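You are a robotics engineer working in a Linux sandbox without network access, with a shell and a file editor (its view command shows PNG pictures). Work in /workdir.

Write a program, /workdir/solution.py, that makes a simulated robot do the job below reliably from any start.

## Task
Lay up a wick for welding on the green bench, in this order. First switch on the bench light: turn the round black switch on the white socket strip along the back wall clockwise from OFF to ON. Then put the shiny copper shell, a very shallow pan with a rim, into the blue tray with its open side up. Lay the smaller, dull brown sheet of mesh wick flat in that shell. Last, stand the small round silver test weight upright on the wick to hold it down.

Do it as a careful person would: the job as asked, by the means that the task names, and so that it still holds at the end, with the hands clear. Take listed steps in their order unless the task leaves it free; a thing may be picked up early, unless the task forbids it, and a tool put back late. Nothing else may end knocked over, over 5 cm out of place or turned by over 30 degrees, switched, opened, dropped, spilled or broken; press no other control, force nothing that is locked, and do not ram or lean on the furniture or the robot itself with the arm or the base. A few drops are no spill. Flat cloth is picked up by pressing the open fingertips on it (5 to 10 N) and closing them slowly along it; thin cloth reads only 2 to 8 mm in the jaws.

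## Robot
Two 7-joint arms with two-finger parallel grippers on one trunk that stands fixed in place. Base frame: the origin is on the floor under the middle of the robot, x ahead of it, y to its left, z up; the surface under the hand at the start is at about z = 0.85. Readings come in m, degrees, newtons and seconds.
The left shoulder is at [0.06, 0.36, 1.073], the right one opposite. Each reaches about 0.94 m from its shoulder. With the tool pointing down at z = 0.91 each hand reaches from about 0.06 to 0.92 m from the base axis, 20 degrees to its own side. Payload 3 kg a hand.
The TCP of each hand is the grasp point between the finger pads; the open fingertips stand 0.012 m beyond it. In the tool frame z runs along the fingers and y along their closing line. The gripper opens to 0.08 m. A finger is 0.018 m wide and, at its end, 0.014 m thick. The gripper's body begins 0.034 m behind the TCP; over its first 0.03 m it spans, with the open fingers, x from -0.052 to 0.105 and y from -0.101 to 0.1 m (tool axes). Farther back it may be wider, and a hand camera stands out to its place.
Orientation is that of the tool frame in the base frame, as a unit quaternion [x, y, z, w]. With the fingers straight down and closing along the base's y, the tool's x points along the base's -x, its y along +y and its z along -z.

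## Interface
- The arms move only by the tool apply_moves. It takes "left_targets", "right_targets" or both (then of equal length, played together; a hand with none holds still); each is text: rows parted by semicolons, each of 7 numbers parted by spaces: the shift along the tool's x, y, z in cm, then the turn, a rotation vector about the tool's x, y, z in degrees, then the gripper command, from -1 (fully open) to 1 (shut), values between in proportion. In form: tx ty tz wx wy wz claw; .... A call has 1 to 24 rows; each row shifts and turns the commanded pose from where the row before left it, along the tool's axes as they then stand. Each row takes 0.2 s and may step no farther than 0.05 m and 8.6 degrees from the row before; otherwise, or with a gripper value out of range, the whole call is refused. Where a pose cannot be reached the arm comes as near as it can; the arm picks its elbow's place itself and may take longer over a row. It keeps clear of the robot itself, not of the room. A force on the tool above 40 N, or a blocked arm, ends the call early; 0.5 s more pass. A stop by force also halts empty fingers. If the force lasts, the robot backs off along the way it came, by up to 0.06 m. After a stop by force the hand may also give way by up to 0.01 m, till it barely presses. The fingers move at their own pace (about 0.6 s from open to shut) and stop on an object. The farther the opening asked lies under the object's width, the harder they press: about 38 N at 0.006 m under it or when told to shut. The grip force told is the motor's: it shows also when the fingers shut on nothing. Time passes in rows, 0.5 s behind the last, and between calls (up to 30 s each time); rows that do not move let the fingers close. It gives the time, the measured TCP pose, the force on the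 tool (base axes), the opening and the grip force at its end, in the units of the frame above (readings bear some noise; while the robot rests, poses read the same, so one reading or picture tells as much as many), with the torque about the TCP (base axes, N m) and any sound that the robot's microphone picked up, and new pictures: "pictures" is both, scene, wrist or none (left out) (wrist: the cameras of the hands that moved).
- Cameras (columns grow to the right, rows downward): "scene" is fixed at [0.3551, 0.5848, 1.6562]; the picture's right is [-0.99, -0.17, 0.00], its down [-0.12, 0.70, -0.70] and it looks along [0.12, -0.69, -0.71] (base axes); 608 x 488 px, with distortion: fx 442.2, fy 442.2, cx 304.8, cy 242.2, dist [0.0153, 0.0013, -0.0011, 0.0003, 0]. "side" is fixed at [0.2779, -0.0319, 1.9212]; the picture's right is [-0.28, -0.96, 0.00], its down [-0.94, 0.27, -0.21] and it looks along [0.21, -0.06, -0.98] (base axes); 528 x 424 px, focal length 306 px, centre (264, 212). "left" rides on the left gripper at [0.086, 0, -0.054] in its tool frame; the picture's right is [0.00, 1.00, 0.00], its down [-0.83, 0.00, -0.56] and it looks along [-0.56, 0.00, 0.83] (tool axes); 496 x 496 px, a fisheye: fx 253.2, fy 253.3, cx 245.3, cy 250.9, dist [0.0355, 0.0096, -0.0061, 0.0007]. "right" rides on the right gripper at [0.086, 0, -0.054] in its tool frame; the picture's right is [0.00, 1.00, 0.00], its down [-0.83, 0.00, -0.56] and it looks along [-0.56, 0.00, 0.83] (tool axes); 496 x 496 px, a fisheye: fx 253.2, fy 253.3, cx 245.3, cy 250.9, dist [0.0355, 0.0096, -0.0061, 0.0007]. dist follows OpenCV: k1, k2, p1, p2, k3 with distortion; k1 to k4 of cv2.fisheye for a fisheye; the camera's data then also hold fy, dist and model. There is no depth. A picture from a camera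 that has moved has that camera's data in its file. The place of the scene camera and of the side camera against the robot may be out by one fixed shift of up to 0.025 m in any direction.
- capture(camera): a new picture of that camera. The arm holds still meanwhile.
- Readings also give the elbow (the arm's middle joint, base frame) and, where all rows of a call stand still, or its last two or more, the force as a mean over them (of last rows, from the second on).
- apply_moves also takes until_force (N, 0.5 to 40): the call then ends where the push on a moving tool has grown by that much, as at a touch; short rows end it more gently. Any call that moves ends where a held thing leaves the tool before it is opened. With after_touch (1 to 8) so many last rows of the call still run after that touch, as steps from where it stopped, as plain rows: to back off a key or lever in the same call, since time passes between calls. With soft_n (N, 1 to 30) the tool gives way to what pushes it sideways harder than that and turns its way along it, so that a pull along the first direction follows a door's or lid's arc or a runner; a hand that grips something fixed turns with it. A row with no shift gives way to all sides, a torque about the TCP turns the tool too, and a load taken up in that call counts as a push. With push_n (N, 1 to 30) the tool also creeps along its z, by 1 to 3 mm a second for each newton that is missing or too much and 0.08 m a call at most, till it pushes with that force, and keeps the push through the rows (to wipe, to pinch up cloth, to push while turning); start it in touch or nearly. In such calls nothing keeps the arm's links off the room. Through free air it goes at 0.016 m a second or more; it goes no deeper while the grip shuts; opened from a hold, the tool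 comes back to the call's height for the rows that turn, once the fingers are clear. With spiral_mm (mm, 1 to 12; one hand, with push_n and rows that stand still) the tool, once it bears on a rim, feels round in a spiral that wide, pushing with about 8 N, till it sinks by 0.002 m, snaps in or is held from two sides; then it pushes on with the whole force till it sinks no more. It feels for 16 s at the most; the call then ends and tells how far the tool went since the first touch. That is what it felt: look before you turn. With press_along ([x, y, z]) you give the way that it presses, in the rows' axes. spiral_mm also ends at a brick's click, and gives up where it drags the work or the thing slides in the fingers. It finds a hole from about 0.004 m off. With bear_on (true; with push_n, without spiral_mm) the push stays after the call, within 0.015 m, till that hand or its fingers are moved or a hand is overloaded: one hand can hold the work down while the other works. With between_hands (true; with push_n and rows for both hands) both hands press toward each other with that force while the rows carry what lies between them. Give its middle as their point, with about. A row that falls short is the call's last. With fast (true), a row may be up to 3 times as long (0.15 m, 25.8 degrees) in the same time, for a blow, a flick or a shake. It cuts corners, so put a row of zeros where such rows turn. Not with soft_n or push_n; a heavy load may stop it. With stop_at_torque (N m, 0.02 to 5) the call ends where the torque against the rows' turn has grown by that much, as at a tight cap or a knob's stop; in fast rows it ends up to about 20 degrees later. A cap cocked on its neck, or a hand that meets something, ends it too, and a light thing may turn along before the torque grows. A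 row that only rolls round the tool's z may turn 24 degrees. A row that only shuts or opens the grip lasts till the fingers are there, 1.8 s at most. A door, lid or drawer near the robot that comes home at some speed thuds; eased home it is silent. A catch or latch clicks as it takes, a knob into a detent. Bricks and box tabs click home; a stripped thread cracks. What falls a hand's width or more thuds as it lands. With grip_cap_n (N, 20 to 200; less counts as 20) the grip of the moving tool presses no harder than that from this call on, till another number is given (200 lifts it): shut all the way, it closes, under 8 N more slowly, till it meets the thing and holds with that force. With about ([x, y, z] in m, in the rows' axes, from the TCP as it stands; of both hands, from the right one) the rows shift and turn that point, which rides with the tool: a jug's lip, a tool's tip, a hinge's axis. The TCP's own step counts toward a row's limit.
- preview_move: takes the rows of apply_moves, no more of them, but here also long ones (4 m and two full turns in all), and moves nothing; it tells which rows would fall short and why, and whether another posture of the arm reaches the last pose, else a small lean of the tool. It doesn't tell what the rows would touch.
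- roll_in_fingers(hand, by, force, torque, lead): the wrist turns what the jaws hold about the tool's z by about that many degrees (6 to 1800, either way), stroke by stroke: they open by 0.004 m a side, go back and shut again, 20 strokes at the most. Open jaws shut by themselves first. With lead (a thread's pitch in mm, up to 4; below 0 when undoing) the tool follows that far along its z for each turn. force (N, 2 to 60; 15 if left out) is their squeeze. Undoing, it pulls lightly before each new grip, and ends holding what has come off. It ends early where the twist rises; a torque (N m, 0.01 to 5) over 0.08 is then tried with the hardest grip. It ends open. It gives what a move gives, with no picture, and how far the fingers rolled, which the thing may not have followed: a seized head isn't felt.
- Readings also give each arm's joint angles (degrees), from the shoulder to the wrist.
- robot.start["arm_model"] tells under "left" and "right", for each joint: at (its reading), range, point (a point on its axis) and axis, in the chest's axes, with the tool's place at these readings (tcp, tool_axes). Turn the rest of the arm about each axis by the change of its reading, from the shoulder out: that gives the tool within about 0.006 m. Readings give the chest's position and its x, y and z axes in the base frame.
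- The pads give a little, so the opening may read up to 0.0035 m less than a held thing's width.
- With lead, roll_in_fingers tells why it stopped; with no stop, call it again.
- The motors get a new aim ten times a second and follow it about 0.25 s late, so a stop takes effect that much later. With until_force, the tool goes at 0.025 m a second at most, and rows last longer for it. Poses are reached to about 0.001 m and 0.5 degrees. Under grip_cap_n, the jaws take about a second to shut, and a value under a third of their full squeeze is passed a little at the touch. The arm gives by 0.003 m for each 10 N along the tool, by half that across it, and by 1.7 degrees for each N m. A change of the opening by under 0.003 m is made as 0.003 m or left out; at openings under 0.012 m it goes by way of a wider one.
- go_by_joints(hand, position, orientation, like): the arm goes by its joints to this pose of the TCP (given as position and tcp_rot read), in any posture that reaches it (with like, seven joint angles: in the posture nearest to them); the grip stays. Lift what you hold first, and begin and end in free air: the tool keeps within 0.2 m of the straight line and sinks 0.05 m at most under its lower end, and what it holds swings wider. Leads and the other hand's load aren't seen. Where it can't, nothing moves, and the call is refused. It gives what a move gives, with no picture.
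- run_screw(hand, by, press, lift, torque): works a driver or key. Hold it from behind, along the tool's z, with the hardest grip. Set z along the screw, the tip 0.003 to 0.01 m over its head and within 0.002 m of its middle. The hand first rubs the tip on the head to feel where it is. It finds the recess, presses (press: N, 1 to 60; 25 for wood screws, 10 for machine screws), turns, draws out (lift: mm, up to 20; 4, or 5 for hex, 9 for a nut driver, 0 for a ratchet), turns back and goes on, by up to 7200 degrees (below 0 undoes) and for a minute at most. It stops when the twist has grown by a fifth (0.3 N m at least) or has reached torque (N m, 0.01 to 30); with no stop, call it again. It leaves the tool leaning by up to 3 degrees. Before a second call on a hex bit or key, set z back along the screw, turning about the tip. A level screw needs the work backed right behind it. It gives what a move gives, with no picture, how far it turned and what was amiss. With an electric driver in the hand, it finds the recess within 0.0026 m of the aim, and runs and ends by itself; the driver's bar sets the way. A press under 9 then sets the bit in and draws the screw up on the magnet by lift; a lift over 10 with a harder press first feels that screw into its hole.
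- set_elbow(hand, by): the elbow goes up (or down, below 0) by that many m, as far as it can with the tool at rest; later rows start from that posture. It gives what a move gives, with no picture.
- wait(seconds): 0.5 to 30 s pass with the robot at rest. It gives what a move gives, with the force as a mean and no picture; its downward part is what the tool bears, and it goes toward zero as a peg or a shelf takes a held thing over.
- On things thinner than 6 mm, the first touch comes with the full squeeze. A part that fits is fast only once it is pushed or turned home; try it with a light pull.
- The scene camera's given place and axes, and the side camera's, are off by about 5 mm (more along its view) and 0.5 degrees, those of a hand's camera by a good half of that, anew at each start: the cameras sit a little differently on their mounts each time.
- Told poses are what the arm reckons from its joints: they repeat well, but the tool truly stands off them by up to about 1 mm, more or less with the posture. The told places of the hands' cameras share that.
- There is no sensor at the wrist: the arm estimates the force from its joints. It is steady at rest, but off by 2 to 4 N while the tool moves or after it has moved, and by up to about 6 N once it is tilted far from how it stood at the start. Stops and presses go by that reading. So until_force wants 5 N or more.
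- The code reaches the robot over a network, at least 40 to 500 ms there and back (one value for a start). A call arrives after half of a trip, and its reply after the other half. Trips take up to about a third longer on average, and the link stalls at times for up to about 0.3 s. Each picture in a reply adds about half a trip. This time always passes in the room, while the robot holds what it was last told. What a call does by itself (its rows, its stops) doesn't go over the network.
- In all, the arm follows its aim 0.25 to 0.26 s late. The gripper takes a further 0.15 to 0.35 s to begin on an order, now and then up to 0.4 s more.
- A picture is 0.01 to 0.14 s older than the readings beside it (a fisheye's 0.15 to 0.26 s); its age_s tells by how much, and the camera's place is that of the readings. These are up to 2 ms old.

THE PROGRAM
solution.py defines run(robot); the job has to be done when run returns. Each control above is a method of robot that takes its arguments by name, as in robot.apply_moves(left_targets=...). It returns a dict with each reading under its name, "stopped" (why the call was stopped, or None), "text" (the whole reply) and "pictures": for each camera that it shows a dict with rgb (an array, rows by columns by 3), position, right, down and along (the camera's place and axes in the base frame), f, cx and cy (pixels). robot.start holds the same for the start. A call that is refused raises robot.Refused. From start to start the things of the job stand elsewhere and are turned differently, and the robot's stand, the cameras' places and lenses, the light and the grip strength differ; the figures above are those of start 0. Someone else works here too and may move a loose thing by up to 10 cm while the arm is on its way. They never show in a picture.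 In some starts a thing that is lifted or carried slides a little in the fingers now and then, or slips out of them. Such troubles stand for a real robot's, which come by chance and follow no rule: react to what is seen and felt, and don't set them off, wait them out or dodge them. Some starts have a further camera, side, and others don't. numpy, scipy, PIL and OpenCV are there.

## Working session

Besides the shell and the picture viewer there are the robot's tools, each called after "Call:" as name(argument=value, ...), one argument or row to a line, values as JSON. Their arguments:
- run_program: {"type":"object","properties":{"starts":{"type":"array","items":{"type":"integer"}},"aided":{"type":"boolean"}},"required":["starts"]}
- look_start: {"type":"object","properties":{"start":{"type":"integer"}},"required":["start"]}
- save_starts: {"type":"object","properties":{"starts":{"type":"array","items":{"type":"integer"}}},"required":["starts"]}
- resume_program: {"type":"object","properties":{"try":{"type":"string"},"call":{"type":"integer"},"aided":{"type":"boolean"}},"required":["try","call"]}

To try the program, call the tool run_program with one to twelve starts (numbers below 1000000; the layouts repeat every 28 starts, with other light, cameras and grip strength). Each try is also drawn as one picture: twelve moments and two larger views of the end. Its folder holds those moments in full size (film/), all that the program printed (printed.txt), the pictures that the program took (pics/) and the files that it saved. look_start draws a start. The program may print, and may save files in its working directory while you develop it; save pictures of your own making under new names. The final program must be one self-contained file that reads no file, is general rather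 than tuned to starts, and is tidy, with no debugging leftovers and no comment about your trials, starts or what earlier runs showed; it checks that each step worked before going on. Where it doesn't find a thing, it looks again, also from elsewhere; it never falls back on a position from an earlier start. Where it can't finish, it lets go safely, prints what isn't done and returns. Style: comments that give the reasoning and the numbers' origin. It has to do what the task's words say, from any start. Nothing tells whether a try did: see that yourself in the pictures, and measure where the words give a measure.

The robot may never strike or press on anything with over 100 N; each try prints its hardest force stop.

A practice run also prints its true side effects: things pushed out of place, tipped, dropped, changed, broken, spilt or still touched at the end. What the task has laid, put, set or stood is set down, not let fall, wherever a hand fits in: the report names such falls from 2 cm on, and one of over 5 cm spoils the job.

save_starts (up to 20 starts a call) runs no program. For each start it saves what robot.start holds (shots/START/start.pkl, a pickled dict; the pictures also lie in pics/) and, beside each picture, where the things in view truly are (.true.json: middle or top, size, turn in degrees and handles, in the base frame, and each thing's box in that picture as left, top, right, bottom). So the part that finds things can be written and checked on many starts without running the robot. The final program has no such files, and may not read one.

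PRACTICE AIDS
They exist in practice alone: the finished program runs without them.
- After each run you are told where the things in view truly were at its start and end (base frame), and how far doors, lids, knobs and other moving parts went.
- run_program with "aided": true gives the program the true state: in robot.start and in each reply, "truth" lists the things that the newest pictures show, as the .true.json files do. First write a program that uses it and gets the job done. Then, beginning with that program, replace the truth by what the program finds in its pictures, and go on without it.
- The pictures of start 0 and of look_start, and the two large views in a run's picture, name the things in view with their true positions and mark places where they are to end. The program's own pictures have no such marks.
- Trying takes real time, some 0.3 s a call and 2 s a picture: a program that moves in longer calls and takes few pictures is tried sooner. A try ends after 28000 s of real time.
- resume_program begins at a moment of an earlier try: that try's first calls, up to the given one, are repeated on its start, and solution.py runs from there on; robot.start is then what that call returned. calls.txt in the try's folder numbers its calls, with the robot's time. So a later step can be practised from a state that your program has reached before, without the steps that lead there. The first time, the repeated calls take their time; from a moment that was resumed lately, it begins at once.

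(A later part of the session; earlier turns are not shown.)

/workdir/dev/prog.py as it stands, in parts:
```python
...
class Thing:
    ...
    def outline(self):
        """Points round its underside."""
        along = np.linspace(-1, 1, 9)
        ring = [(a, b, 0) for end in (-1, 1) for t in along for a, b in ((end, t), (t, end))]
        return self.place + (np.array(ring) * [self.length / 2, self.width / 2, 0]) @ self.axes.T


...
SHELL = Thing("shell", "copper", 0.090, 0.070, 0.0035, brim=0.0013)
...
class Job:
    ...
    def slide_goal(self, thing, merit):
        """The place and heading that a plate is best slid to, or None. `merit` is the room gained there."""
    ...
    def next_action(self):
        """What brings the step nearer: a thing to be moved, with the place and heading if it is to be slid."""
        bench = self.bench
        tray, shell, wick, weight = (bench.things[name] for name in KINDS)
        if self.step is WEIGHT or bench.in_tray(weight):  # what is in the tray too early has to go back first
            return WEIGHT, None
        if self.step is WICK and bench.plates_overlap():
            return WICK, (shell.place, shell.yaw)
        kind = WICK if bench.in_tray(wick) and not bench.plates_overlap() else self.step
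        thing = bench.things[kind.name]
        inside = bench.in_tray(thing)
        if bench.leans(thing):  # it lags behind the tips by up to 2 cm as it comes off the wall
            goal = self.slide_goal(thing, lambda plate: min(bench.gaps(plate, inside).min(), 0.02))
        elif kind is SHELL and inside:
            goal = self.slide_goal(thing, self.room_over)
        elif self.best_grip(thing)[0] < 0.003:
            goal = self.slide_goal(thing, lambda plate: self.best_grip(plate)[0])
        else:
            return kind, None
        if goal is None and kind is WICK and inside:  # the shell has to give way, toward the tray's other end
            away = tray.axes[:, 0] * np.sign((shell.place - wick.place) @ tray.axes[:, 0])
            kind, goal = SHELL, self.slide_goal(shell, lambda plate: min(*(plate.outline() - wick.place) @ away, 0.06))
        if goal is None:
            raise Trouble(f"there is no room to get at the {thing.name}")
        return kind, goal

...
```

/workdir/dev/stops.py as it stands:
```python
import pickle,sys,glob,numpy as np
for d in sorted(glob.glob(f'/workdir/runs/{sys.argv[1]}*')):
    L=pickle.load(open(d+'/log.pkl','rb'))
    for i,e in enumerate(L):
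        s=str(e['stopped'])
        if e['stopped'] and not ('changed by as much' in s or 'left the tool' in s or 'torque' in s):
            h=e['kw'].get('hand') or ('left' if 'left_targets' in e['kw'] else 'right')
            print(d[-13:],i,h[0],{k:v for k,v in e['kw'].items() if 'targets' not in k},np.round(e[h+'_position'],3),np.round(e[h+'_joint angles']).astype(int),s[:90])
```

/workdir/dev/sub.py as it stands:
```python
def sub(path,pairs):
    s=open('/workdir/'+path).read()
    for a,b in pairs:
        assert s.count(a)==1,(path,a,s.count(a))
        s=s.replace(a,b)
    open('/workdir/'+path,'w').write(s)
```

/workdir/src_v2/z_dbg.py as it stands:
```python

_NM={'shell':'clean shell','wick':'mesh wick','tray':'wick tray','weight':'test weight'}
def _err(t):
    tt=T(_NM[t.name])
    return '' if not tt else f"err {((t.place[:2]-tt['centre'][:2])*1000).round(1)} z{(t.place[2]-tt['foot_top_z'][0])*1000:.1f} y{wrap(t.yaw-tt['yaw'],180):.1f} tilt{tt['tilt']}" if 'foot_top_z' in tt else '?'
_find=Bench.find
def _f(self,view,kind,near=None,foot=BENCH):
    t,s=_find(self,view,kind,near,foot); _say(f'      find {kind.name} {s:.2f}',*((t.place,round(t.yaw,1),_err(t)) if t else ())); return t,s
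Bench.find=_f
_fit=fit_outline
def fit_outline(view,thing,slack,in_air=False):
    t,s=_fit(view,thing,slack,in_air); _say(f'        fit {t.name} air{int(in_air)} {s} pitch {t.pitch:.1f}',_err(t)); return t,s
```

```bash
cd /workdir; cat dev/t78.py; cat dev/build.sh
```

```text
from t61 import *
import sys,collections
def sim(n,seed,verbose=False):
    rng=np.random.default_rng(seed*100+n); j=job(n)
    if j is None: return None
    b=j.bench; tr=b.things['tray']
    def put(name,place,yaw): b.things[name]=P.replace(b.things[name],place=np.array([*place[:2],0]),yaw=yaw); b.things[name]=P.replace(b.things[name],place=np.array([*place[:2],b.ground(b.things[name])]))
    mode=seed%3
    if mode==0: put('shell',tr.place+tr.axes@[rng.uniform(-.13,.13),rng.uniform(-.1,.1),0],rng.uniform(0,180))
    else:
        put('shell',tr.place+tr.axes@[rng.uniform(-.04,.04),rng.uniform(-.012,.012),0],tr.yaw+90*rng.integers(2))
        put('wick',tr.place+tr.axes@[rng.uniform(-.12,.12),rng.uniform(-.09,.09),0],rng.uniform(0,180))
    for t in('shell','wick'):
        if not b.on_mat(b.things[t].outline(),0.003).all() and (t=='shell' or mode): return None
    log=[]
    for it in range(14):
        j.step=j.next_step()
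        if j.step is P.WEIGHT or j.step is None: return log
        try:
            k,goal=j.next_action(); t=b.things[k.name]
            if goal:
                turned=P.wrap(goal[1]-t.yaw,180); j.best_slide(t,goal[0],turned)
                put(k.name,goal[0]+[*rng.normal(0,.002,2),0],t.yaw+turned*rng.uniform(.7,1)); log.append('s'+k.name[0])
            else:
                room,arm,pose=j.best_grip(t)
                if room<0: raise P.Trouble('no room to grip')
                j.arm=arm; arm.position=pose[:3]; arm.axes=P.stance(pose[3])
                if not b.in_tray(t): j.homes[k.name]=t
                load=P.as_held(t,arm.pose); p=j.setting_pose(load); j.way_over(load,p)
                arm.position=p[:3]; arm.axes=P.stance(p[3]); t=j.in_room(load); put(k.name,t.place,t.yaw); log.append('m'+k.name[0]+('' if j.step is k else '!'))
        except P.Trouble as e:
            log.append(str(e)); 
            if verbose: print(e)
            break
        if verbose: print(log[-1],[(((b.things[x].place-tr.place)@tr.axes*1000).round()[:2],round(P.wrap(b.things[x].yaw-tr.yaw,180))) for x in('shell','wick')])
    return log+['FAIL',[(((b.things[x].place-tr.place)@tr.axes*1000).round()[:2].tolist(),round(P.wrap(b.things[x].yaw-tr.yaw,180))) for x in('shell','wick')]]
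if __name__=='__main__':
  if len(sys.argv)>3: sim(int(sys.argv[1]),int(sys.argv[2]),True); sys.exit()
  c=collections.Counter()
  for seed in range(int(sys.argv[1]),int(sys.argv[2])):
    for n in range(28):
        r_=sim(n,seed)
        if r_ is None: continue
        c['FAIL' if 'FAIL' in r_ else len(r_)]+=1
        if 'FAIL' in r_ or len(r_)>6: print(n,seed,r_,flush=True)
  print(c)
cd /workdir; cat src/[a-y]_*.py $1 dev/wrap.py > solution.py; cat src/[a-y]_*.py > dev/prog.py
```

```bash
cd /workdir; cat src/g_bench.py; sed -n 272,300p src/h_job.py
```

```text
# ---------------------------------------------------------------------------------------------- the bench

# The spot welder is a fixture of the bench, so it is located from the light switch. Its parts as boxes:
# name, x from, x to, y from, y to (all from the switch's foot), height above the bench.
WELDER = [("box", -0.381, -0.138, -0.311, -0.089, 0.157), ("power knob", -0.410, -0.380, -0.220, -0.180, 0.080),
          ("feet", -0.381, -0.138, -0.335, -0.062, 0.005), ("base plate", -0.390, -0.140, -0.520, -0.340, 0.050),
          ("head", -0.340, -0.140, -0.500, -0.380, 0.280), ("lever", -0.290, -0.230, -0.510, -0.460, 0.450)]
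# The mat, also from the switch: its front and left edge, and as far to the right and back as the hands work.
MAT_LOW, MAT_HIGH = np.array([-0.704, -0.60]), np.array([-0.22, 0.314])
ROOMY = 0.012  # more room than this is worth no detour
CARRY = BENCH + TRAY.height + 0.012  # a load's underside just clears the tray's rim, so that a slip is a short fall


def hand_points(width, load=None):
    """Points on the underside of the gripper and its load, in tool axes, with the jaws at `width`."""
    profile = np.array([(0, TIP), (0.014, TIP), (0.016, -0.008), (0.040, -0.032)])  # outwards and up along a finger
    profile = np.vstack([np.linspace(a, b, 6) for a, b in zip(profile, profile[1:])])
    fingers = [(x, side * (width / 2 + out), z) for x in (-0.010, 0.010) for side in (-1, 1) for out, z in profile]
    body = [(x, y, -0.034) for x in np.linspace(-0.03, 0.03, 5) for y in np.linspace(-0.101, 0.101, 15)]
    camera = [(x, y, -0.034) for x in (-0.052, 0.045, 0.06, 0.075, 0.09, 0.105) for y in (-0.02, 0, 0.02)]
    return np.array([*fingers, *body, *camera, *(load.outline() @ stance(0) if load else [])])


class Bench:
    """What stands where on the bench, as last seen."""

    def __init__(self, switch):
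        self.low, self.high = switch[:2] + MAT_LOW, switch[:2] + MAT_HIGH
        self.welder = [Thing(name, "", x1 - x0, y1 - y0, height,
                             place=np.array([switch[0] + (x0 + x1) / 2, switch[1] + (y0 + y1) / 2, BENCH]))
                       for name, x0, x1, y0, y1, height in WELDER]
        self.things = {}

    def on_mat(self, points, from_welder=0.012):
        inside = np.all((self.low < points[..., :2]) & (points[..., :2] < self.high), axis=-1)
        return inside & np.all([part.outside(points) > from_welder for part in self.welder], axis=0)

    def obstacles(self, *ignored):
        """Everything but the named things, with the tray as its four walls."""
        found = self.welder + [thing for name, thing in self.things.items() if name not in (*ignored, "tray")]
        tray = self.things["tray"]
        for side in (-1, 1):
            to_end, to_side, _ = (tray.axes * side * (np.array([tray.length, tray.width, 0]) - TRAY_WALL) / 2).T
            found += [replace(tray, length=TRAY_WALL, place=tray.place + to_end),
                      replace(tray, width=TRAY_WALL, place=tray.place + to_side)]
        return found

    def room(self, poses, points, *ignored):
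        """The room that tool points have in each of these poses."""
        poses = np.atleast_2d(poses)
        cloud = poses[:, None, :3] + points @ (turn("z", poses[:, 3]) @ stance(0)).transpose(0, 2, 1)
        # The welder is known to a few millimetres only, and its knob must not be brushed.
        return np.min([thing.distance(cloud).min(axis=1) - 0.005 * (thing in self.welder)
                       for thing in self.obstacles(*ignored)], axis=0)

    def ground(self, thing):
        """The height of what a thing would lie on at its place."""
        tray, shell = self.things.get("tray"), self.things.get("shell")
        if tray is None or thing.name == "tray" or tray.outside(thing.place) > 0:
            return BENCH
        if shell is None or thing.name == "shell" or shell.outside(thing.place) > 0:
            return TRAY_FLOOR
        return TRAY_FLOOR + (STACK if thing.name == "weight" else SHELL.height)

    def note(self, thing):
        """Takes down a thing's new pose. The shell takes the wick along, once that lies in it."""
        shell, wick = self.things.get("shell"), self.things.get("wick")
        laden = thing.name == "shell" and shell and wick and self.in_place(WICK)
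        self.things[thing.name] = replace(thing, place=np.append(thing.place[:2], self.ground(thing)))
        if laden:
            turned = wrap(thing.yaw - shell.yaw, 180)
            place = thing.place + turn("z", turned) @ (wick.place - shell.place)
            self.note(replace(wick, place=place, yaw=wick.yaw + turned))

    def in_place(self, kind):
        """Whether a thing, as last seen, is where the job wants it."""
        bases = {SHELL: ("tray", TRAY_WALL), WICK: ("shell", SHELL_RIM + 0.0005), WEIGHT: ("wick", 0.005)}
        thing, (below, margin) = self.things[kind.name], bases[kind]
        return self.things[below].outside(thing.outline()).max() < -margin and not thing.toppled

    def in_tray(self, thing):
        return self.things["tray"].outside(thing.place) < -TRAY_WALL / 2

    def plates_overlap(self):
        """Whether the wick lies on the shell, by more than could be an error of the pictures."""
        return self.things["shell"].outside(self.things["wick"].outline()).min() < -0.008

    def gaps(self, plate, inside):
        """How far a plate is from the inside or the outside of the tray's wall, and from each other thing."""
        outline = plate.outline()
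        others = self.welder + [thing for name, thing in self.things.items() if name not in (plate.name, "tray")]
        depth = self.things["tray"].outside(outline)
        to_wall = -TRAY_WALL - depth.max() if inside else depth.min()
        return np.array([to_wall, *(other.outside(outline).min() for other in others)])

    def leans(self, thing):
        """Whether a plate reaches over one of the tray's walls."""
        depth = self.things["tray"].outside(thing.outline())
        return depth.min() < 0 and depth.max() > -TRAY_WALL

    def find(self, view, kind, near=None, foot=BENCH):
        """Searches a view for a thing. Gives it, or None, and its score.

        The search covers the whole mat, or 12 cm round `near`: more than anyone moves a thing.
        """
        def search(low, high, foot):
            if kind is WEIGHT:
                return search_weight(view, low, high, foot, lambda points: self.on_mat(points, 0.028), self.on_mat)
            return search_outline(view, kind, low, high, foot, self.on_mat)

        thing, score = search(self.low, self.high, foot) if near is None else search(near - 0.12, near + 0.12, foot)
        if self.ground(thing) != foot:
            thing, score = search(thing.place - 0.02, thing.place + 0.02, self.ground(thing))
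        if kind is WEIGHT:  # a weak find from afar gets a closer look
            return (thing if score > (0.4 if near is None else 0.5) else None), score
        thing, sides = fit_outline(view, thing, 0.018 if kind is TRAY else 0.006)
        # A wick's outline fits two sides of the shell, so a true find needs a third.
        seen = score > 0.68 and np.sort(sides)[1] > 0.3
        # The tray is often partly out of view, and the shell in it partly under the wick. For these, two sides at
        # a corner will do, if they run much as before.
        partly = kind is TRAY or kind is SHELL and foot > BENCH and score > 0.6 and view.shows(thing)
        if partly and near is not None and min(sides[:2].max(), sides[2:].max()) > 0.4:
            seen |= abs(wrap(thing.yaw - self.things[kind.name].yaw, 180)) < 20
        return (thing if seen else None), score

    def update(self, view, kind):
        """Looks for a known thing about where it was. Tells whether it was seen."""
        place = self.things[kind.name].place
        thing, _ = self.find(view, kind, place, place[2])
        if thing:
            self.note(thing)
        return thing is not None

    def confirm(self, view, kind):
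        """Measures a thing anew where only part of it may show well. Tells whether it is still there."""
        known, slack = self.things[kind.name], 0.012 if kind is TRAY else 0.006
        if kind is WEIGHT:
            def near(points):
                return apart(points[..., :2], known.place[:2]) < slack

            thing, score = search_weight(view, known.place, known.place, known.place[2], near, self.on_mat)
            seen = score > 0.3
        else:
            thing, sides = fit_outline(view, known, slack)
            seen = sides[:2].max() > 0.25 and sides[2:].max() > 0.1 and apart(thing.place, known.place) < slack
        if seen and not (known.toppled or thing.toppled):  # its outline is good only from straight above
            self.note(thing)
        return seen

    def update_on_shell(self, view):
        """Looks for the wick on the shell, from close by. Tells whether it is there."""
        shell = self.things["shell"]
        if apart(view.origin, shell.place) > 0.21 or not view.shows(shell):  # a pixel there is 0.8 mm
            return False
        view.hide(self.things["weight"])
        wick, excess = search_on_shell(view, shell)
        seen = excess > 0.04 or not shows_pillars(view, shell)
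        if seen:
            self.note(wick)
        return seen

    def update_leaning(self, view, kind):
        """Looks for a plate that has come to lie on the tray's wall, where its outline fits only roughly."""
        tray, other = self.things["tray"], self.things["wick" if kind is SHELL else "shell"]
        thing, score = search_outline(view, kind, tray.place - 0.17, tray.place + 0.17, BENCH + TRAY.height / 2,
                                      lambda points: (abs(tray.outside(points)) < 0.05) & (other.outside(points) > 0))
        seen = score > 0.4 and self.leans(thing)
        if seen:
            self.note(thing)
        return seen

    def spot(self, view, kind):
        """Looks for a thing that has been handled, and so may lie anyhow. Tells whether it was seen."""
        if self.update(view, kind):
            return True
        on_shell = kind is WICK and self.update_on_shell(view)
        if kind is WEIGHT or on_shell and not self.leans(self.things["wick"]):
            return on_shell
        return self.update_leaning(view, kind) or on_shell

    def route(self, arm, start, end, load):
        """Level poses that take a load from `start` to `end`: clear of everything, and over as little as may be."""
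        stops = [start[:3], end[:3], *plan_grid(self.low + 0.03, self.high, 0.05, start[2]).reshape(-1, 3)]
        stops.sort(key=lambda stop: apart(stop, start[:3]) + apart(stop, end[:3]))
        points, below, ways = hand_points(load.span, load), self.obstacles(load.name, "shell"), []
        for stop in stops:  # the hand turns at the stop
            corners = np.array([start, [*stop, start[3]], [*stop, end[3]], end])
            if not all(arm.can_take(corner) for corner in corners[1:3]):
                continue
            poses = np.vstack([np.linspace(a, b, 2 + int(np.linalg.norm((b - a) / [0.016, 0.016, 1, 8])))
                               for a, b in zip(corners, corners[1:])])
            room = self.room(poses, points, load.name)
            over = sum(np.sum(thing.outside(poses[:, :3]) < load.length / 2) for thing in below)
            if room.min() > 0.002:  # what slips over the tray's wall is the hardest to get back
                ways.append((len(poses) + 3 * over + 1000 * np.maximum(ROOMY - room, 0).sum(), corners))
            if len(ways) == 25:
                break
        if not ways:
            raise Trouble("no clear way across the bench")
        return min(ways, key=lambda way: way[0])[1]


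        stopped = self.arm.follow(legs)
        if stopped:
            raise Trouble(f"the {self.arm.side} hand was stopped on its way: {stopped}")

    def aim(self, load):
        """Measures what the load goes on, and follows it if it has been moved. Gives the setting pose."""
        arm, bench = self.arm, self.bench
        below = TRAY if load.name == "shell" else SHELL
        for _ in range(3):
            if self.goes_on_stack(load) and not bench.confirm(self.view_past(load), below):
                arm.go(self.stand_back(arm.pose, hand_points(load.span, load), load.name))
                view = self.view_past(load)
                bench.update(view, TRAY)
                if not bench.update(view, below):
                    raise Trouble(f"the {below.name} isn't where it was seen")
            pose = self.setting_pose(load)
            if self.is_over(pose):
                return pose
            self.carry(self.way_over(load, pose))
        raise Trouble(f"the {load.name} couldn't be brought over its place")

    def move(self, kind):
        """Takes a thing to its place. If that goes wrong while it is held, it is put back where it lay."""
        room, arm, pose = self.best_grip(self.bench.things[kind.name])
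        if room < 0:
            raise Trouble(f"there is no room to get at the {kind.name}")
        self.approach(kind, arm, pose)
        thing = self.bench.things[kind.name]
        if not (self.bench.in_tray(thing) or thing.toppled):
```

```bash
cd /workdir; cat src/a_head.py src/e_arm.py
```

```text
"""Lay up a wick for welding: light on, shell into the tray, wick into the shell, weight on the wick.

Everything is found with the two wrist cameras. Each thing is measured again right before it is gripped or
covered, and each step is checked in a new picture before the next one begins. Whatever has slipped or been
moved is looked for anew, and the work goes on from the first step that the pictures don't show as done.

Lengths are in metres, angles in degrees, places in the robot's base frame. The sizes of the gripper and the
robot's lags and errors come from its data sheet; the sizes of the things are measured ones.
"""
import itertools
from dataclasses import dataclass, replace

import cv2
import numpy as np
from scipy import ndimage
from scipy.optimize import least_squares
from scipy.spatial.transform import Rotation

BENCH = 0.850  # height of the bench top
TIP = 0.012  # the fingertips stand this far beyond the TCP
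OPEN = 0.080  # full opening of the jaws
UP = np.array([0.0, 0.0, 1.0])


class Trouble(Exception):
    """A step has gone wrong, or can't be done as planned."""


def turn(axis, degrees):
    return Rotation.from_euler(axis, degrees, degrees=True).as_matrix()


def stance(yaw, pitch=90.0, roll=0.0):
    """Tool axes with the fingers `pitch` below the level, heading `yaw`, rolled clockwise by `roll`."""
    return turn("z", yaw) @ turn("y", pitch - 90) @ np.diag([-1.0, 1.0, -1.0]) @ turn("z", roll)


def wrap(value, period=360.0):
    return (value + period / 2) % period - period / 2


def apart(first, second):
    return np.linalg.norm(np.subtract(first, second), axis=-1)


def disc(radius):
    span = np.arange(-int(radius), int(radius) + 1)
    return (np.hypot(*np.meshgrid(span, span)) <= radius).astype(np.uint8)


# ---------------------------------------------------------------------------------------------- the arms

def straight(start, axes, end, end_axes, step):
    """Rows that lead the TCP along a straight line, by `step` a row and within the limit of 8.6 degrees."""
    shift = np.asarray(end) - start
    spin = Rotation.from_matrix(axes.T @ end_axes).as_rotvec(degrees=True)
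    count = int(max(np.linalg.norm(shift) / step, np.linalg.norm(spin) / 8)) + 1
    frames = axes @ Rotation.from_rotvec(np.outer(np.arange(count) / count, spin), degrees=True).as_matrix()
    return [[*shift @ frame / count, *spin / count] for frame in frames]


def raised(pose, by):
    return pose + [0, 0, by, 0]


class Arm:
    """One arm with its gripper and wrist camera. A `pose` is x, y, z and yaw of the TCP, with the fingers down."""

    def __init__(self, robot, side):
        self.robot, self.side = robot, side
        self.sign = 1 if side == "right" else -1  # the left arm's joints count as the mirror image
        self.shoulder = np.array(robot.start["chest position"]) + [0.06, -0.36 * self.sign, 0]
        self.opening, self.load = OPEN, None  # the opening asked for, and the thing in the jaws
        self.mount_error, self.pad_pictures = np.zeros(3), []
        self.tints = None
        self.read(robot.start)
        self.calibrate(robot.start["pictures"][side])

    def read(self, reply):
        self.position = np.array(reply[self.side + "_position"])
        self.axes = Rotation.from_quat(reply[self.side + "_tcp_rot"]).as_matrix()
        self.width, self.squeeze = reply[self.side + "_gripper_width"], reply[self.side + "_gripper_force"]
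        return reply

    def call(self, control, **arguments):
        try:
            return self.read(control(**arguments))
        except self.robot.Refused as refusal:
            raise Trouble(f"a move of the {self.side} arm was refused: {refusal}") from None

    def calibrate(self, picture):
        """The camera sits up to 8 mm off its told place. The first pictures with open jaws tell how.

        They are averaged, so that the pads stand out even if one has something black behind it.
        """
        if self.width > OPEN - 0.0005 and len(self.pad_pictures) < 10:
            view = View(picture)
            self.pad_pictures.append(view.lightness())
            self.mount_error = view.find_mount_error(np.mean(self.pad_pictures, axis=0))

    def picture(self):
        """A picture after a still row: pictures are 0.2 s old, and the arm must have been at rest by then."""
        picture = self.play([[0] * 6], pictures="wrist")["pictures"][self.side]
        self.calibrate(picture)
        return picture

    def view(self):
        picture = self.picture()
        return View(picture, self.mount_error)

    def bench_view(self):
        return BenchView(self.picture(), self)

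    def bearing(self, place):
        return np.degrees(np.arctan2(place[1] - self.shoulder[1], place[0] - self.shoulder[0]))

    def reach(self, place):
        return np.hypot(place[0] - self.shoulder[0], place[1] - self.shoulder[1])

    def unwind(self, yaw, place):
        """Of the equal headings of the downward hand, the one in the middle turn of the last joint's range."""
        middle = self.bearing(place) + 45 * self.sign
        return middle + wrap(yaw - middle)

    def can_take(self, pose):
        twist = self.sign * (pose[3] - self.bearing(pose))  # the last joint gives it from -119 to 209
        return 0.17 < self.reach(pose) < 0.75 and -108 < twist < 198  # farther out, the hand can't stay upright

    def strain(self, place, yaw):
        """How awkward a downward pose is, from 0 to about 1; infinite where the arm can't take it."""
        yaw, reach = self.unwind(yaw, place), self.reach(place)
        if not all(self.can_take([*place[:3], yaw + spare]) for spare in (-5, 5)):
            return np.inf
        # Close to the shoulder the elbow is folded to its end, and the force estimate gets poor.
        return abs(yaw - self.bearing(place)) / 300 + ((reach - 0.47) / 0.4) ** 2 + 15 * max(0.37 - reach, 0)

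    @property
    def yaw(self):
        return self.unwind(np.degrees(np.arctan2(-self.axes[0, 1], self.axes[1, 1])), self.position)

    @property
    def pose(self):
        return np.append(self.position, self.yaw)

    def play(self, rows, **options):
        """Plays rows of shift (m) and turn (degrees), 24 to a call, until they end or a call is stopped."""
        claw = 1 - 2 * self.opening / OPEN
        lines = [" ".join(f"{value:.4f}" for value in (*np.multiply(row[:3], 100), *row[3:], claw)) for row in rows]
        for first in range(0, len(lines), 24):
            options[self.side + "_targets"] = "; ".join(lines[first:first + 24])
            reply = self.call(self.robot.apply_moves, **options)
            if reply["stopped"]:
                break
        if self.load and (not self.holds(self.load) or "left the tool" in str(reply["stopped"])):
            name, self.load = self.load.name, None
            raise Trouble(f"the {name} slipped out of the fingers")
        return reply

    def glide(self, position, axes=None, step=0.03, **options):
        rows = straight(self.position, self.axes, position, self.axes if axes is None else axes, step)
        return self.play(rows, **options)

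    def jump(self, position, axes, like):
        """Goes through free air by the joints, ending in the posture nearest to `like`."""
        reply = self.call(self.robot.go_by_joints, hand=self.side, position=list(map(float, position)),
                          orientation=Rotation.from_matrix(axes).as_quat().tolist(), like=list(map(float, like)))
        if reply["stopped"]:
            raise Trouble(f"the {self.side} arm was stopped: {reply['stopped']}")

    def hover(self, place, yaw, height=1.12):
        """Comes over a place, fingers down and elbow up, high above the welder's box."""
        bearing = self.sign * self.bearing(place)
        like = [bearing, -20, 0, 130, 0, 70, bearing - self.sign * self.unwind(yaw, place)]
        self.jump([place[0], place[1], height], stance(yaw), like)

    def rise(self):
        """Lifts the hand to where a move by the joints, which may sink by 5 cm, still clears the welder's box."""
        if self.position[2] < 1.07:
            self.glide([*self.position[:2], 1.10])

    def park(self):
        self.hover(self.shoulder + [0.25, -0.18 * self.sign, 0], -20 * self.sign, 1.22)

    def follow(self, legs, **options):
        """Goes through (pose, step) pairs in one run. Tells whether it was stopped."""
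        rows, last, axes = [], self.pose, self.axes
        for pose, step in legs:
            if apart(pose[:3], last[:3]) > 1e-6:
                rows += straight(last[:3], axes, pose[:3], stance(pose[3]), step)
            else:  # rows that only roll may be longer; a leg of no length is a short rest
                count = int(abs(pose[3] - last[3]) / 20) + 1
                rows += [[0, 0, 0, 0, 0, (last[3] - pose[3]) / count]] * count
            last, axes = pose, stance(pose[3])
        return self.play(rows, **options)["stopped"]

    def go(self, pose, step=0.03, **options):
        """Glides to a pose and makes sure that it got there."""
        pose = np.append(pose[:3], self.yaw + wrap(pose[3] - self.yaw))
        if apart(self.position, pose[:3]) < 0.001 and abs(self.yaw - pose[3]) < 0.6:  # as near as it gets
            return
        for _ in range(2):
            stopped = self.follow([(pose, step)], **options)
            if not stopped and apart(self.position, pose[:3]) < 0.003:
                return
        raise Trouble(f"the {self.side} hand didn't get where it was sent: {stopped}")

    def at_height(self, height):
        """The pose straight above or below the hand."""
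        return raised(self.pose, height - self.position[2])

    def touch_down(self, pose):
        """Lowers the hand till something bears it, gently for the last 4 mm. Gives how far above `pose` that was."""
        pose = np.append(pose[:3], self.yaw + wrap(pose[3] - self.yaw))
        for _ in range(3):  # a stop that comes early may be the force estimate's noise
            height = self.position[2] - pose[2]
            legs = [(raised(pose, height), 0.005), (raised(pose, 0.004), 0.005)] if height > 0.006 else []
            stopped = self.follow([*legs, (raised(pose, -0.004), 0.0007)], until_force=5)
            left = self.position[2] - pose[2]
            if not stopped or left < 0.0015 or height - left < 0.002:
                break
        return left

    def level_tips(self):
        """Touches down anew till both fingertips rest on the ground.

        A slant of 0.2 degrees lets the higher one ride over a thin plate's edge. Pressing is no cure, since the
        pads then catch on the mat as they close.
        """
        pose = self.pose
        for _ in range(10):
            if abs(np.degrees(self.axes[2, 1])) < 0.1:
                return
            self.follow([(raised(pose, 0.005), 0.005)])
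            self.touch_down(pose)
            self.play([[0] * 6])

    def open(self, width=OPEN):
        self.opening, self.load = min(width, OPEN), None
        self.play([[0] * 6])

    def shut(self, width, force):
        """Squeezes something of that width. On nothing, the jaws end plainly narrower."""
        self.opening = max(width - 0.012, 0)
        self.play([[0] * 6], grip_cap_n=force)

    def holds(self, load):
        return self.squeeze > 5 and -0.004 < self.width - load.span < 0.002  # the pads give by up to 3.5 mm
```

```bash
cd /workdir; python - <<'E'
import sys; sys.path.insert(0,'dev')
from sub import sub
sub('src/h_job.py',[("""            kind, goal = SHELL, self.slide_goal(shell, lambda plate: min(*(plate.outline() - wick.place) @ away, 0.06))
""","""            edge = min(shell.outline() @ away)
            kind, goal = SHELL, self.slide_goal(shell, lambda plate: min(plate.outline() @ away) - edge)
""")])
E
sh dev/build.sh src/z_dbg.py; grep -n "^SHELL\|^WICK\|^TRAY\|^WEIGHT\|^STACK\|^TOPPLED" dev/prog.py; cd dev; (timeout 550 python t78.py 0 4 > a.txt 2>&1 &  timeout 550 python t78.py 4 8 > b.txt 2>&1; wait); cut -c1-220 a.txt b.txt
```

```text
252:SHELL = Thing("shell", "copper", 0.090, 0.070, 0.0035, brim=0.0013)
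253:WICK = Thing("wick", "copper", 0.076, 0.056, 0.0013, brim=0.0013)
254:TRAY = Thing("tray", "blue", 0.220, 0.160, 0.028, brim=0.025)
255:WEIGHT = Thing("weight", "grey", 0.029, 0.029, 0.044, corner=0.0145)
256:TOPPLED = Thing("weight", "grey", 0.044, 0.029, 0.029)  # the weight on its side, heading from foot to knob
257:STACK = SHELL.height + WICK.height
258:TRAY_FLOOR = BENCH + 0.004
259:TRAY_WALL = 0.006
260:SHELL_RIM = 0.003
263:WEIGHT_PARTS = [(0, 0.030, 0.0145), (0.028, 0.040, 0.004), (0.038, 0.044, 0.0102)]
264:WEIGHT_DISCS = [(0.044, 0.0102), (0.027, 0.0145)]  # height and radius of the knob's top and the body's shoulder
8 1 ['ss', 'sw', 'there is no room to get at the wick', 'FAIL', [([60.0, -1.0], -75), ([-35.0, 8.0], -63)]]
5 2 ['ss', 'sw', 'there is no room to get at the wick', 'FAIL', [([55.0, 10.0], -73), ([-46.0, -10.0], -48)]]
22 2 ['ss', 'there is no room to slide the wick', 'FAIL', [([-58.0, 1.0], -78), ([88.0, 71.0], -69)]]
Counter({2: 44, 3: 25, 5: 9, 1: 8, 4: 4, 6: 3, 'FAIL': 3})
3 5 ['ss', 'ss', 'there is no room to get at the wick', 'FAIL', [([-52.0, -11.0], 0), ([3.0, 72.0], 16)]]
8 5 ['ss', 'sw', 'there is no room to get at the wick', 'FAIL', [([59.0, -9.0], -74), ([-44.0, -12.0], 19)]]
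12 5 ['ss', 'sw', 'ss', 'there is no room to get at the wick', 'FAIL', [([60.0, -4.0], -90), ([-39.0, -11.0], -46)]]
21 5 ['ss', 'there is no room to get at the wick', 'FAIL', [([54.0, -3.0], -72), ([-106.0, 60.0], 39)]]
5 6 ['there is no room to slide the shell', 'FAIL', [([-101.0, 65.0], 36), ([26.0, -150.0], -70)]]
20 6 ['there is no room to slide the shell', 'FAIL', [([109.0, -8.0], -8), ([94.0, -195.0], 34)]]
0 7 ['ss', 'there is no room to get at the wick', 'FAIL', [([-49.0, -20.0], 0), ([-10.0, 74.0], -48)]]
13 7 ['there is no room to get at the wick', 'FAIL', [([-11.0, -0.0], 0), ([-114.0, 7.0], -4)]]
Counter({2: 41, 3: 16, 5: 12, 1: 11, 'FAIL': 8, 6: 3, 4: 3})
```

```bash
cd /workdir/dev; cat t73.py | head -30; timeout 500 python t73.py 2>&1 | tail -20 | cut -c1-200; cat x_lean2.py x_drop.py
```

```text
from t61 import *
import copy
class Stop(Exception): pass
def plan_slide(j,thing,place,yaw):
    got={}
    def tr(arm,pose,w): got.update(arm=arm,pose=pose); raise Stop
    j.travel=tr
    try: j.slide(thing,place,yaw)
    except Stop:
        p=got['pose'].copy(); p[2]=thing.place[2]+thing.height+P.TIP
        return j.bench.room(p,P.hand_points(P.SLIDING_JAWS),'shell','wick')[0],((p[:3]-thing.place)@thing.axes)[:2]
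if __name__=='__main__':
  rng=np.random.default_rng(1)
  for n,k in((10,P.SHELL),(11,P.SHELL),(21,P.SHELL),(12,P.WICK),(5,P.WICK),(8,P.WICK)):
    out=[]
    for dx in(0,.004,.008,.012):
        j=job(n); b=j.bench; j.step=k
        if k is P.WICK: b.note(P.replace(b.things['shell'],place=b.things['tray'].place,yaw=b.things['tray'].yaw))
        t=b.things[k.name]; b.note(P.replace(t,place=t.place+[dx,0,0])); t0=time.time()
        try:
            kk,goal=j.next_action()
            if goal:
                r,o=plan_slide(j,b.things[kk.name],*goal); out.append(f'{r*1000:.0f} {np.round(o*1000)} {time.time()-t0:.1f}s')
            else: out.append('grip')
        except P.Trouble as e: out.append(str(e))
    print(n,out)
10 ['7 [ 30. -20.] 1.6s', '3 [ 30. -20.] 1.4s', '0 [ 20. -31.] 1.1s', 'there is no room to get at the shell']
11 ['28 [0. 0.] 3.0s', '24 [0. 0.] 3.0s', '20 [0. 0.] 3.0s', '16 [0. 0.] 2.9s']
21 ['13 [10. -0.] 2.1s', '17 [ 10. -10.] 2.1s', '13 [ 10. -10.] 1.9s', '15 [ 20. -10.] 1.9s']
12 ['19 [0. 0.] 3.2s', '19 [0. 0.] 3.0s', '19 [0. 0.] 2.8s', '19 [0. 0.] 3.0s']
5 ['10 [-8.  8.] 2.6s', 'grip', 'grip', 'grip']
8 ['24 [0. 0.] 3.1s', 'grip', 'grip', 'grip']
# practice only: lay the wick steeply against the inside of the tray's wall
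_N=[4]
_carry=Job.carry; _rng=None
def _c(self,legs):
    global _rng
    arm=self.arm; k=arm.load
    _rng=_rng or np.random.default_rng(int(abs(arm.position[0])*1e6))
    if k is None or k.name!='wick' or _N[0]<=0 or len(legs)<3: return _carry(self,legs)
    tray=self.bench.things['tray']; sh=self.bench.things['shell']
    for _ in range(300):
        x,y=_rng.uniform(-0.05,0.05),_rng.choice([-1,1])*_rng.uniform(0.052,0.064)
        p=tray.place+tray.axes@[x,y,0]; p[2]=legs[0][0][2]
        yaw=tray.yaw+_rng.choice([0,180])+_rng.normal(0,8)
        if sh.outside(replace(WICK,place=p,yaw=yaw).outline()).min()<-0.002: continue
        pose=np.append(p,arm.unwind(yaw,p))
        if arm.strain(p,yaw)<1.5 and self.bench.room(pose,hand_points(0.07,k),'wick')[0]>0.006: break
    else: return _carry(self,legs)
    _N[0]-=1
    _carry(self,self.way_over(k,pose))
    arm.open(k.span+0.01); arm.play([[0]*6]*2)
    t=T(_NM[k.name]); _print('DROP',((np.array(t['centre'])-tray.place)@tray.axes*1000).round(),'tilt',t['tilt'],'call',len(_LOG))
    raise Trouble('dropped')
Job.carry=_c
# practice only: let the load go near the tray's wall
_DROPS=dict(shell=1,wick=2,weight=0)
_carry=Job.carry; _rng=None
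def _c(self,legs):
    global _rng
    arm=self.arm; k=arm.load
    _rng=_rng or np.random.default_rng(int(abs(arm.position[0])*1e6))
    if k is None or _DROPS[k.name]<=0 or len(legs)<3 or not self.goes_on_stack(k): return _carry(self,legs)
    tray=self.bench.things['tray']
    d=_rng.uniform(-0.055,0.02) if k.name=="shell" else _rng.uniform(-0.032,0.004)
    if tray.outside(arm.position)<d: return _carry(self,legs)
    _DROPS[k.name]-=1
    out=[legs[0]]; done=False
    for (a,_),(b,st) in zip(legs,legs[1:]):
        for p in np.linspace(a,b,60):
            if tray.outside(p[:3])<d: done=True; break
        out.append((p,st))
        if done: break
    _carry(self,out)
    arm.open(k.span+0.01); arm.play([[0]*6]*2)
    t=T(_NM[k.name]); _print('DROP',k.name,round(d*1000),'->',((np.array(t['centre'])-tray.place)@tray.axes*1000).round(),'tilt',t['tilt'],'call',len(_LOG))
    raise Trouble('dropped')
Job.carry=_c
```

```bash
cd /workdir; sh dev/build.sh "src/z_dbg.py dev/x_lean2.py"
```

```text
(no output)
```

Call:
run_program(
  starts=[2859,2881,2882,2858],
  aided=true,
)

```text
start 2859: the program ran to its end; ended at 587 s after 311 calls; force stops 0; side effects: none; picture: runs/034_start2859/film.png
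truly, at the start (base frame, m): wick bench light switch middle [0.929, 0.03, 1.05], turned to 0.0 degrees (shut 0.0, open 90.0); clean shell middle [0.272, -0.128, 0.852], turned -73.0 degrees; wick tray top [0.505, 0.053, 0.854], turned -169.0 degrees; mesh wick middle [0.398, 0.278, 0.851], turned -86.0 degrees; test weight middle [0.266, 0.095, 0.872], turned -140.0 degrees; spot welder power switch middle [0.548, -0.17, 0.91], turned to 0.0 degrees (shut 0.0, open 90.0); spot welder ram middle [0.635, -0.4, 1.049], slid to -0.0 (shut 0.0, open 0.04); spot welder lever middle [0.673, -0.451, 1.172], turned to -0.0 degrees (shut 0.0, open 75.0); wick tray middle [0.505, 0.053, 0.864], turned -169.0 degrees; powder can middle [0.764, -0.149, 1.574], turned -88.0 degrees
truly, at the end (base frame, m): wick bench light switch middle [0.929, 0.03, 1.05], turned to 90.0 degrees (shut 0.0, open 90.0); clean shell middle [0.552, 0.077, 0.856], turned -78.0 degrees; wick tray top [0.508, 0.049, 0.854], turned -168.0 degrees; mesh wick middle [0.552, 0.076, 0.858], turned -78.0 degrees; test weight middle [0.554, 0.078, 0.881], turned -143.0 degrees; wick tray middle [0.508, 0.049, 0.864], turned -168.0 degrees; spot welder power switch middle [0.548, -0.17, 0.91], turned to 0.0 degrees (shut 0.0, open 90.0); contact thermometer middle [0.375, 0.814, 0.862], turned 70.0 degrees
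truly, parts that move: wick bench light switch turns from 0 (shut) to 90 (open) degrees: 0 at the start, 0 to 90 on the way, 90 at the end; spot welder power switch turns from 0 (shut) to 90 (open) degrees: 0 at the start, 0 to 0 on the way, 0 at the end; spot welder ram slides from 0 (shut) to 40 (open) mm: -0 at the start, -0 to -0 on the way, -0 at the end; spot welder lever turns from 0 (shut) to 75 (open) degrees: -0 at the start, -0 to -0 on the way, -0 at the end; wick bench shells drawer slides from 0 (shut) to 384 (open) mm: 0 at the start, 0 to 0 on the way, 0 at the end
DROP [-36. -58.  18.] tilt 30 call 67
With the wick: dropped
With the wick: the wick isn't where it was seen
DROP [-27.  46.   5.] tilt 0 call 129
With the wick: dropped
DROP [-42.  47.  17.] tilt 23 call 178
With the wick: dropped
DROP [-38. -53.   5.] tilt 0 call 234
With the wick: dropped
END wick [ 1.  -0.2  2. ] yaw 0 tilt 0 | weight [-1.5  2.4 23. ] tilt 0 | shell [-49. -18.  -8.] 0
Done: the light switched on, the shell in the tray, the wick in the shell, the weight upright on the wick

start 2881: the program ran to its end; ended at 590 s after 349 calls; force stops 1, the hardest at 40 N; side effects: none; picture: runs/034_start2881/film.png
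truly, at the start (base frame, m): wick bench light switch middle [0.929, 0.03, 1.05], turned to 0.0 degrees (shut 0.0, open 90.0); clean shell middle [0.416, -0.172, 0.852], turned 177.0 degrees; wick tray top [0.384, 0.094, 0.854], turned 18.0 degrees; mesh wick middle [0.264, 0.271, 0.851], turned -42.0 degrees; test weight middle [0.469, 0.293, 0.872], turned -76.0 degrees; spot welder power switch middle [0.548, -0.17, 0.91], turned to 0.0 degrees (shut 0.0, open 90.0); spot welder ram middle [0.635, -0.4, 1.049], slid to -0.0 (shut 0.0, open 0.04); spot welder lever middle [0.674, -0.451, 1.172], turned to -0.0 degrees (shut 0.0, open 75.0)
truly, at the end (base frame, m): wick bench light switch middle [0.929, 0.03, 1.05], turned to 90.0 degrees (shut 0.0, open 90.0); clean shell middle [0.331, 0.1, 0.856], turned 148.0 degrees; wick tray top [0.381, 0.099, 0.854], turned 19.0 degrees; mesh wick middle [0.332, 0.099, 0.858], turned 147.0 degrees; test weight middle [0.332, 0.098, 0.881], turned -78.0 degrees; wick tray middle [0.381, 0.099, 0.864], turned 19.0 degrees; spot welder power switch middle [0.548, -0.17, 0.91], turned to 0.0 degrees (shut 0.0, open 90.0); hand brush middle [0.29, -0.761, 0.889], turned 90.0 degrees; spot welder lever middle [0.674, -0.451, 1.172], turned to -0.0 degrees (shut 0.0, open 75.0); spot welder ram middle [0.635, -0.4, 1.049], slid to -0.0 (shut 0.0, open 0.04); powder spoon middle [0.39, -0.68, 0.857], turned -10.0 degrees; powder cup middle [0.43, -0.77, 0.888], turned 90.0 degrees
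truly, parts that move: wick bench light switch turns from 0 (shut) to 90 (open) degrees: 0 at the start, 0 to 90 on the way, 90 at the end; spot welder power switch turns from 0 (shut) to 90 (open) degrees: 0 at the start, 0 to 0 on the way, 0 at the end; spot welder ram slides from 0 (shut) to 40 (open) mm: -0 at the start, -0 to -0 on the way, -0 at the end; spot welder lever turns from 0 (shut) to 75 (open) degrees: -0 at the start, -0 to -0 on the way, -0 at the end; wick bench shells drawer slides from 0 (shut) to 384 (open) mm: 0 at the start, 0 to 0 on the way, 0 at the end; wick bench powder drawer slides from 0 (shut) to 384 (open) mm: 0 at the start, 0 to 0 on the way, 0 at the end
With the wick: the jaws didn't close on the wick
On the way to a close look: the right hand didn't get where it was sent: None
On the way to a close look: the right hand didn't get where it was sent: None
On the way to a close look: a move of the left arm was refused: it found no way there; nothing moved
DROP [45. 60. 19.] tilt 30 call 100
With the wick: dropped
With the wick: the wick slipped out of the fingers
DROP [ 20. -50.  17.] tilt 27 call 177
With the wick: dropped
DROP [ 39. -45.   5.] tilt 0 call 246
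With the wick: dropped
With the wick: the wick slipped out of the fingers
END wick [-1.4  0.3  2. ] yaw -1 tilt 0 | weight [-0.5  0.8 23. ] tilt 0 | shell [-47.  17.  -8.] 0
Done: the light switched on, the shell in the tray, the wick in the shell, the weight upright on the wick

start 2882: the program ran to its end; ended at 321 s after 181 calls; force stops 0; side effects: none; picture: runs/034_start2882/film.png
truly, at the start (base frame, m): wick bench light switch middle [0.929, 0.03, 1.05], turned to 0.0 degrees (shut 0.0, open 90.0); clean shell middle [0.33, -0.317, 0.852], turned 74.0 degrees; wick tray top [0.472, -0.136, 0.854], turned -86.0 degrees; mesh wick middle [0.274, -0.016, 0.851], turned -61.0 degrees; test weight middle [0.382, 0.239, 0.872], turned 97.0 degrees; spot welder ram middle [0.635, -0.4, 1.049], slid to -0.0 (shut 0.0, open 0.04); spot welder power switch middle [0.548, -0.17, 0.91], turned to 0.0 degrees (shut 0.0, open 90.0); spot welder lever middle [0.674, -0.451, 1.172], turned to -0.0 degrees (shut 0.0, open 75.0); wick tray middle [0.472, -0.136, 0.864], turned -86.0 degrees
truly, at the end (base frame, m): wick bench light switch middle [0.929, 0.03, 1.05], turned to 90.0 degrees (shut 0.0, open 90.0); clean shell middle [0.46, -0.116, 0.856], turned -177.0 degrees; wick tray top [0.472, -0.134, 0.854], turned -87.0 degrees; mesh wick middle [0.46, -0.116, 0.858], turned -177.0 degrees; test weight middle [0.461, -0.115, 0.881], turned 55.0 degrees; spot welder power switch middle [0.548, -0.17, 0.91], turned to 0.0 degrees (shut 0.0, open 90.0); wick tray middle [0.472, -0.134, 0.864], turned -87.0 degrees; spot welder ram middle [0.635, -0.4, 1.049], slid to -0.0 (shut 0.0, open 0.04); spot welder lever middle [0.674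, -0.451, 1.172], turned to -0.0 degrees (shut 0.0, open 75.0); contact thermometer middle [0.375, 0.814, 0.862], turned 70.0 degrees
truly, parts that move: wick bench light switch turns from 0 (shut) to 90 (open) degrees: 0 at the start, 0 to 90 on the way, 90 at the end; spot welder ram slides from 0 (shut) to 40 (open) mm: -0 at the start, -0 to -0 on the way, -0 at the end; spot welder power switch turns from 0 (shut) to 90 (open) degrees: 0 at the start, 0 to 0 on the way, 0 at the end; spot welder lever turns from 0 (shut) to 75 (open) degrees: -0 at the start, -0 to -0 on the way, -0 at the end; wick bench shells drawer slides from 0 (shut) to 384 (open) mm: 0 at the start, 0 to 0 on the way, 0 at the end
With the wick: the wick slipped out of the fingers
With the wick: the wick slipped out of the fingers
With the wick: the wick slipped out of the fingers
END wick [0. 0. 2.] yaw 0 tilt 0 | weight [-1.1 -0.9 23. ] tilt 0 | shell [-19. -11.  -8.] 0
Done: the light switched on, the shell in the tray, the wick in the shell, the weight upright on the wick

start 2858: the program ran to its end; ended at 258 s after 120 calls; force stops 0; side effects: none; picture: runs/034_start2858/film.png
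truly, at the start (base frame, m): wick bench light switch middle [0.929, 0.03, 1.05], turned to 0.0 degrees (shut 0.0, open 90.0); clean shell middle [0.4, -0.141, 0.852], turned -108.0 degrees; wick tray top [0.496, 0.205, 0.854], turned 44.0 degrees; mesh wick middle [0.436, -0.006, 0.851], turned -177.0 degrees; test weight middle [0.291, 0.099, 0.872], turned 86.0 degrees; spot welder ram middle [0.635, -0.4, 1.049], slid to -0.0 (shut 0.0, open 0.04); spot welder lever middle [0.674, -0.451, 1.172], turned to -0.0 degrees (shut 0.0, open 75.0); spot welder power switch middle [0.548, -0.17, 0.91], turned to 0.0 degrees (shut 0.0, open 90.0); wick tray middle [0.496, 0.205, 0.864], turned 44.0 degrees
truly, at the end (base frame, m): wick bench light switch middle [0.929, 0.03, 1.05], turned to 90.0 degrees (shut 0.0, open 90.0); clean shell middle [0.497, 0.206, 0.856], turned -46.0 degrees; wick tray top [0.496, 0.205, 0.854], turned 44.0 degrees; mesh wick middle [0.496, 0.206, 0.858], turned 134.0 degrees; test weight middle [0.497, 0.207, 0.881], turned 85.0 degrees; wick tray middle [0.496, 0.205, 0.864], turned 44.0 degrees; contact thermometer middle [0.375, 0.814, 0.862], turned 70.0 degrees
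truly, parts that move: wick bench light switch turns from 0 (shut) to 90 (open) degrees: 0 at the start, 0 to 90 on the way, 90 at the end; spot welder ram slides from 0 (shut) to 40 (open) mm: -0 at the start, -0 to -0 on the way, -0 at the end; spot welder lever turns from 0 (shut) to 75 (open) degrees: -0 at the start, -0 to -0 on the way, -0 at the end; spot welder power switch turns from 0 (shut) to 90 (open) degrees: 0 at the start, 0 to 0 on the way, 0 at the end
END wick [-0.7 -0.7  2. ] yaw 0 tilt 0 | weight [-0.   1.4 23. ] tilt 0 | shell [ 1.  0. -8.] 0
Done: the light switched on, the shell in the tray, the wick in the shell, the weight upright on the wick
```

```bash
cd /workdir; python dev/stops.py 034 | cut -c1-250; cat dev/tr.py | head -30; grep -n "close look\|didn't close" runs/034_start2881/trace.txt | cut -c1-150
```

```text
034_start2881 43 r {'until_force': 5} [ 0.416 -0.173  0.862] [ 17   0  11 156   0  23  31] stopped in row 11 (right hand): the force on the tool passed its limit at 40 N (the readin
import sys,re
run,a,b=sys.argv[1],int(sys.argv[2]),int(sys.argv[3]); n=0; full=len(sys.argv)>4
for l in open(f'/workdir/runs/{run}/trace.txt'):
    m=re.match(r'  \[(\d+)\]',l)
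    if m: n=int(m[1])
    if a<=n<=b and (full or not l.startswith('        fit')):
        l=re.sub(r'\s+',' ',l.strip()).replace('[ ','[')
        if not full: l=re.sub(r'(\d\.\d\d\d)\d',r'\1',l)
        print(l[:150])
112:>> With the wick: the jaws didn't close on the wick
117:>> On the way to a close look: the right hand didn't get where it was sent: None
120:>> On the way to a close look: the right hand didn't get where it was sent: None
122:>> On the way to a close look: a move of the left arm was refused: it found no way there; nothing moved
```

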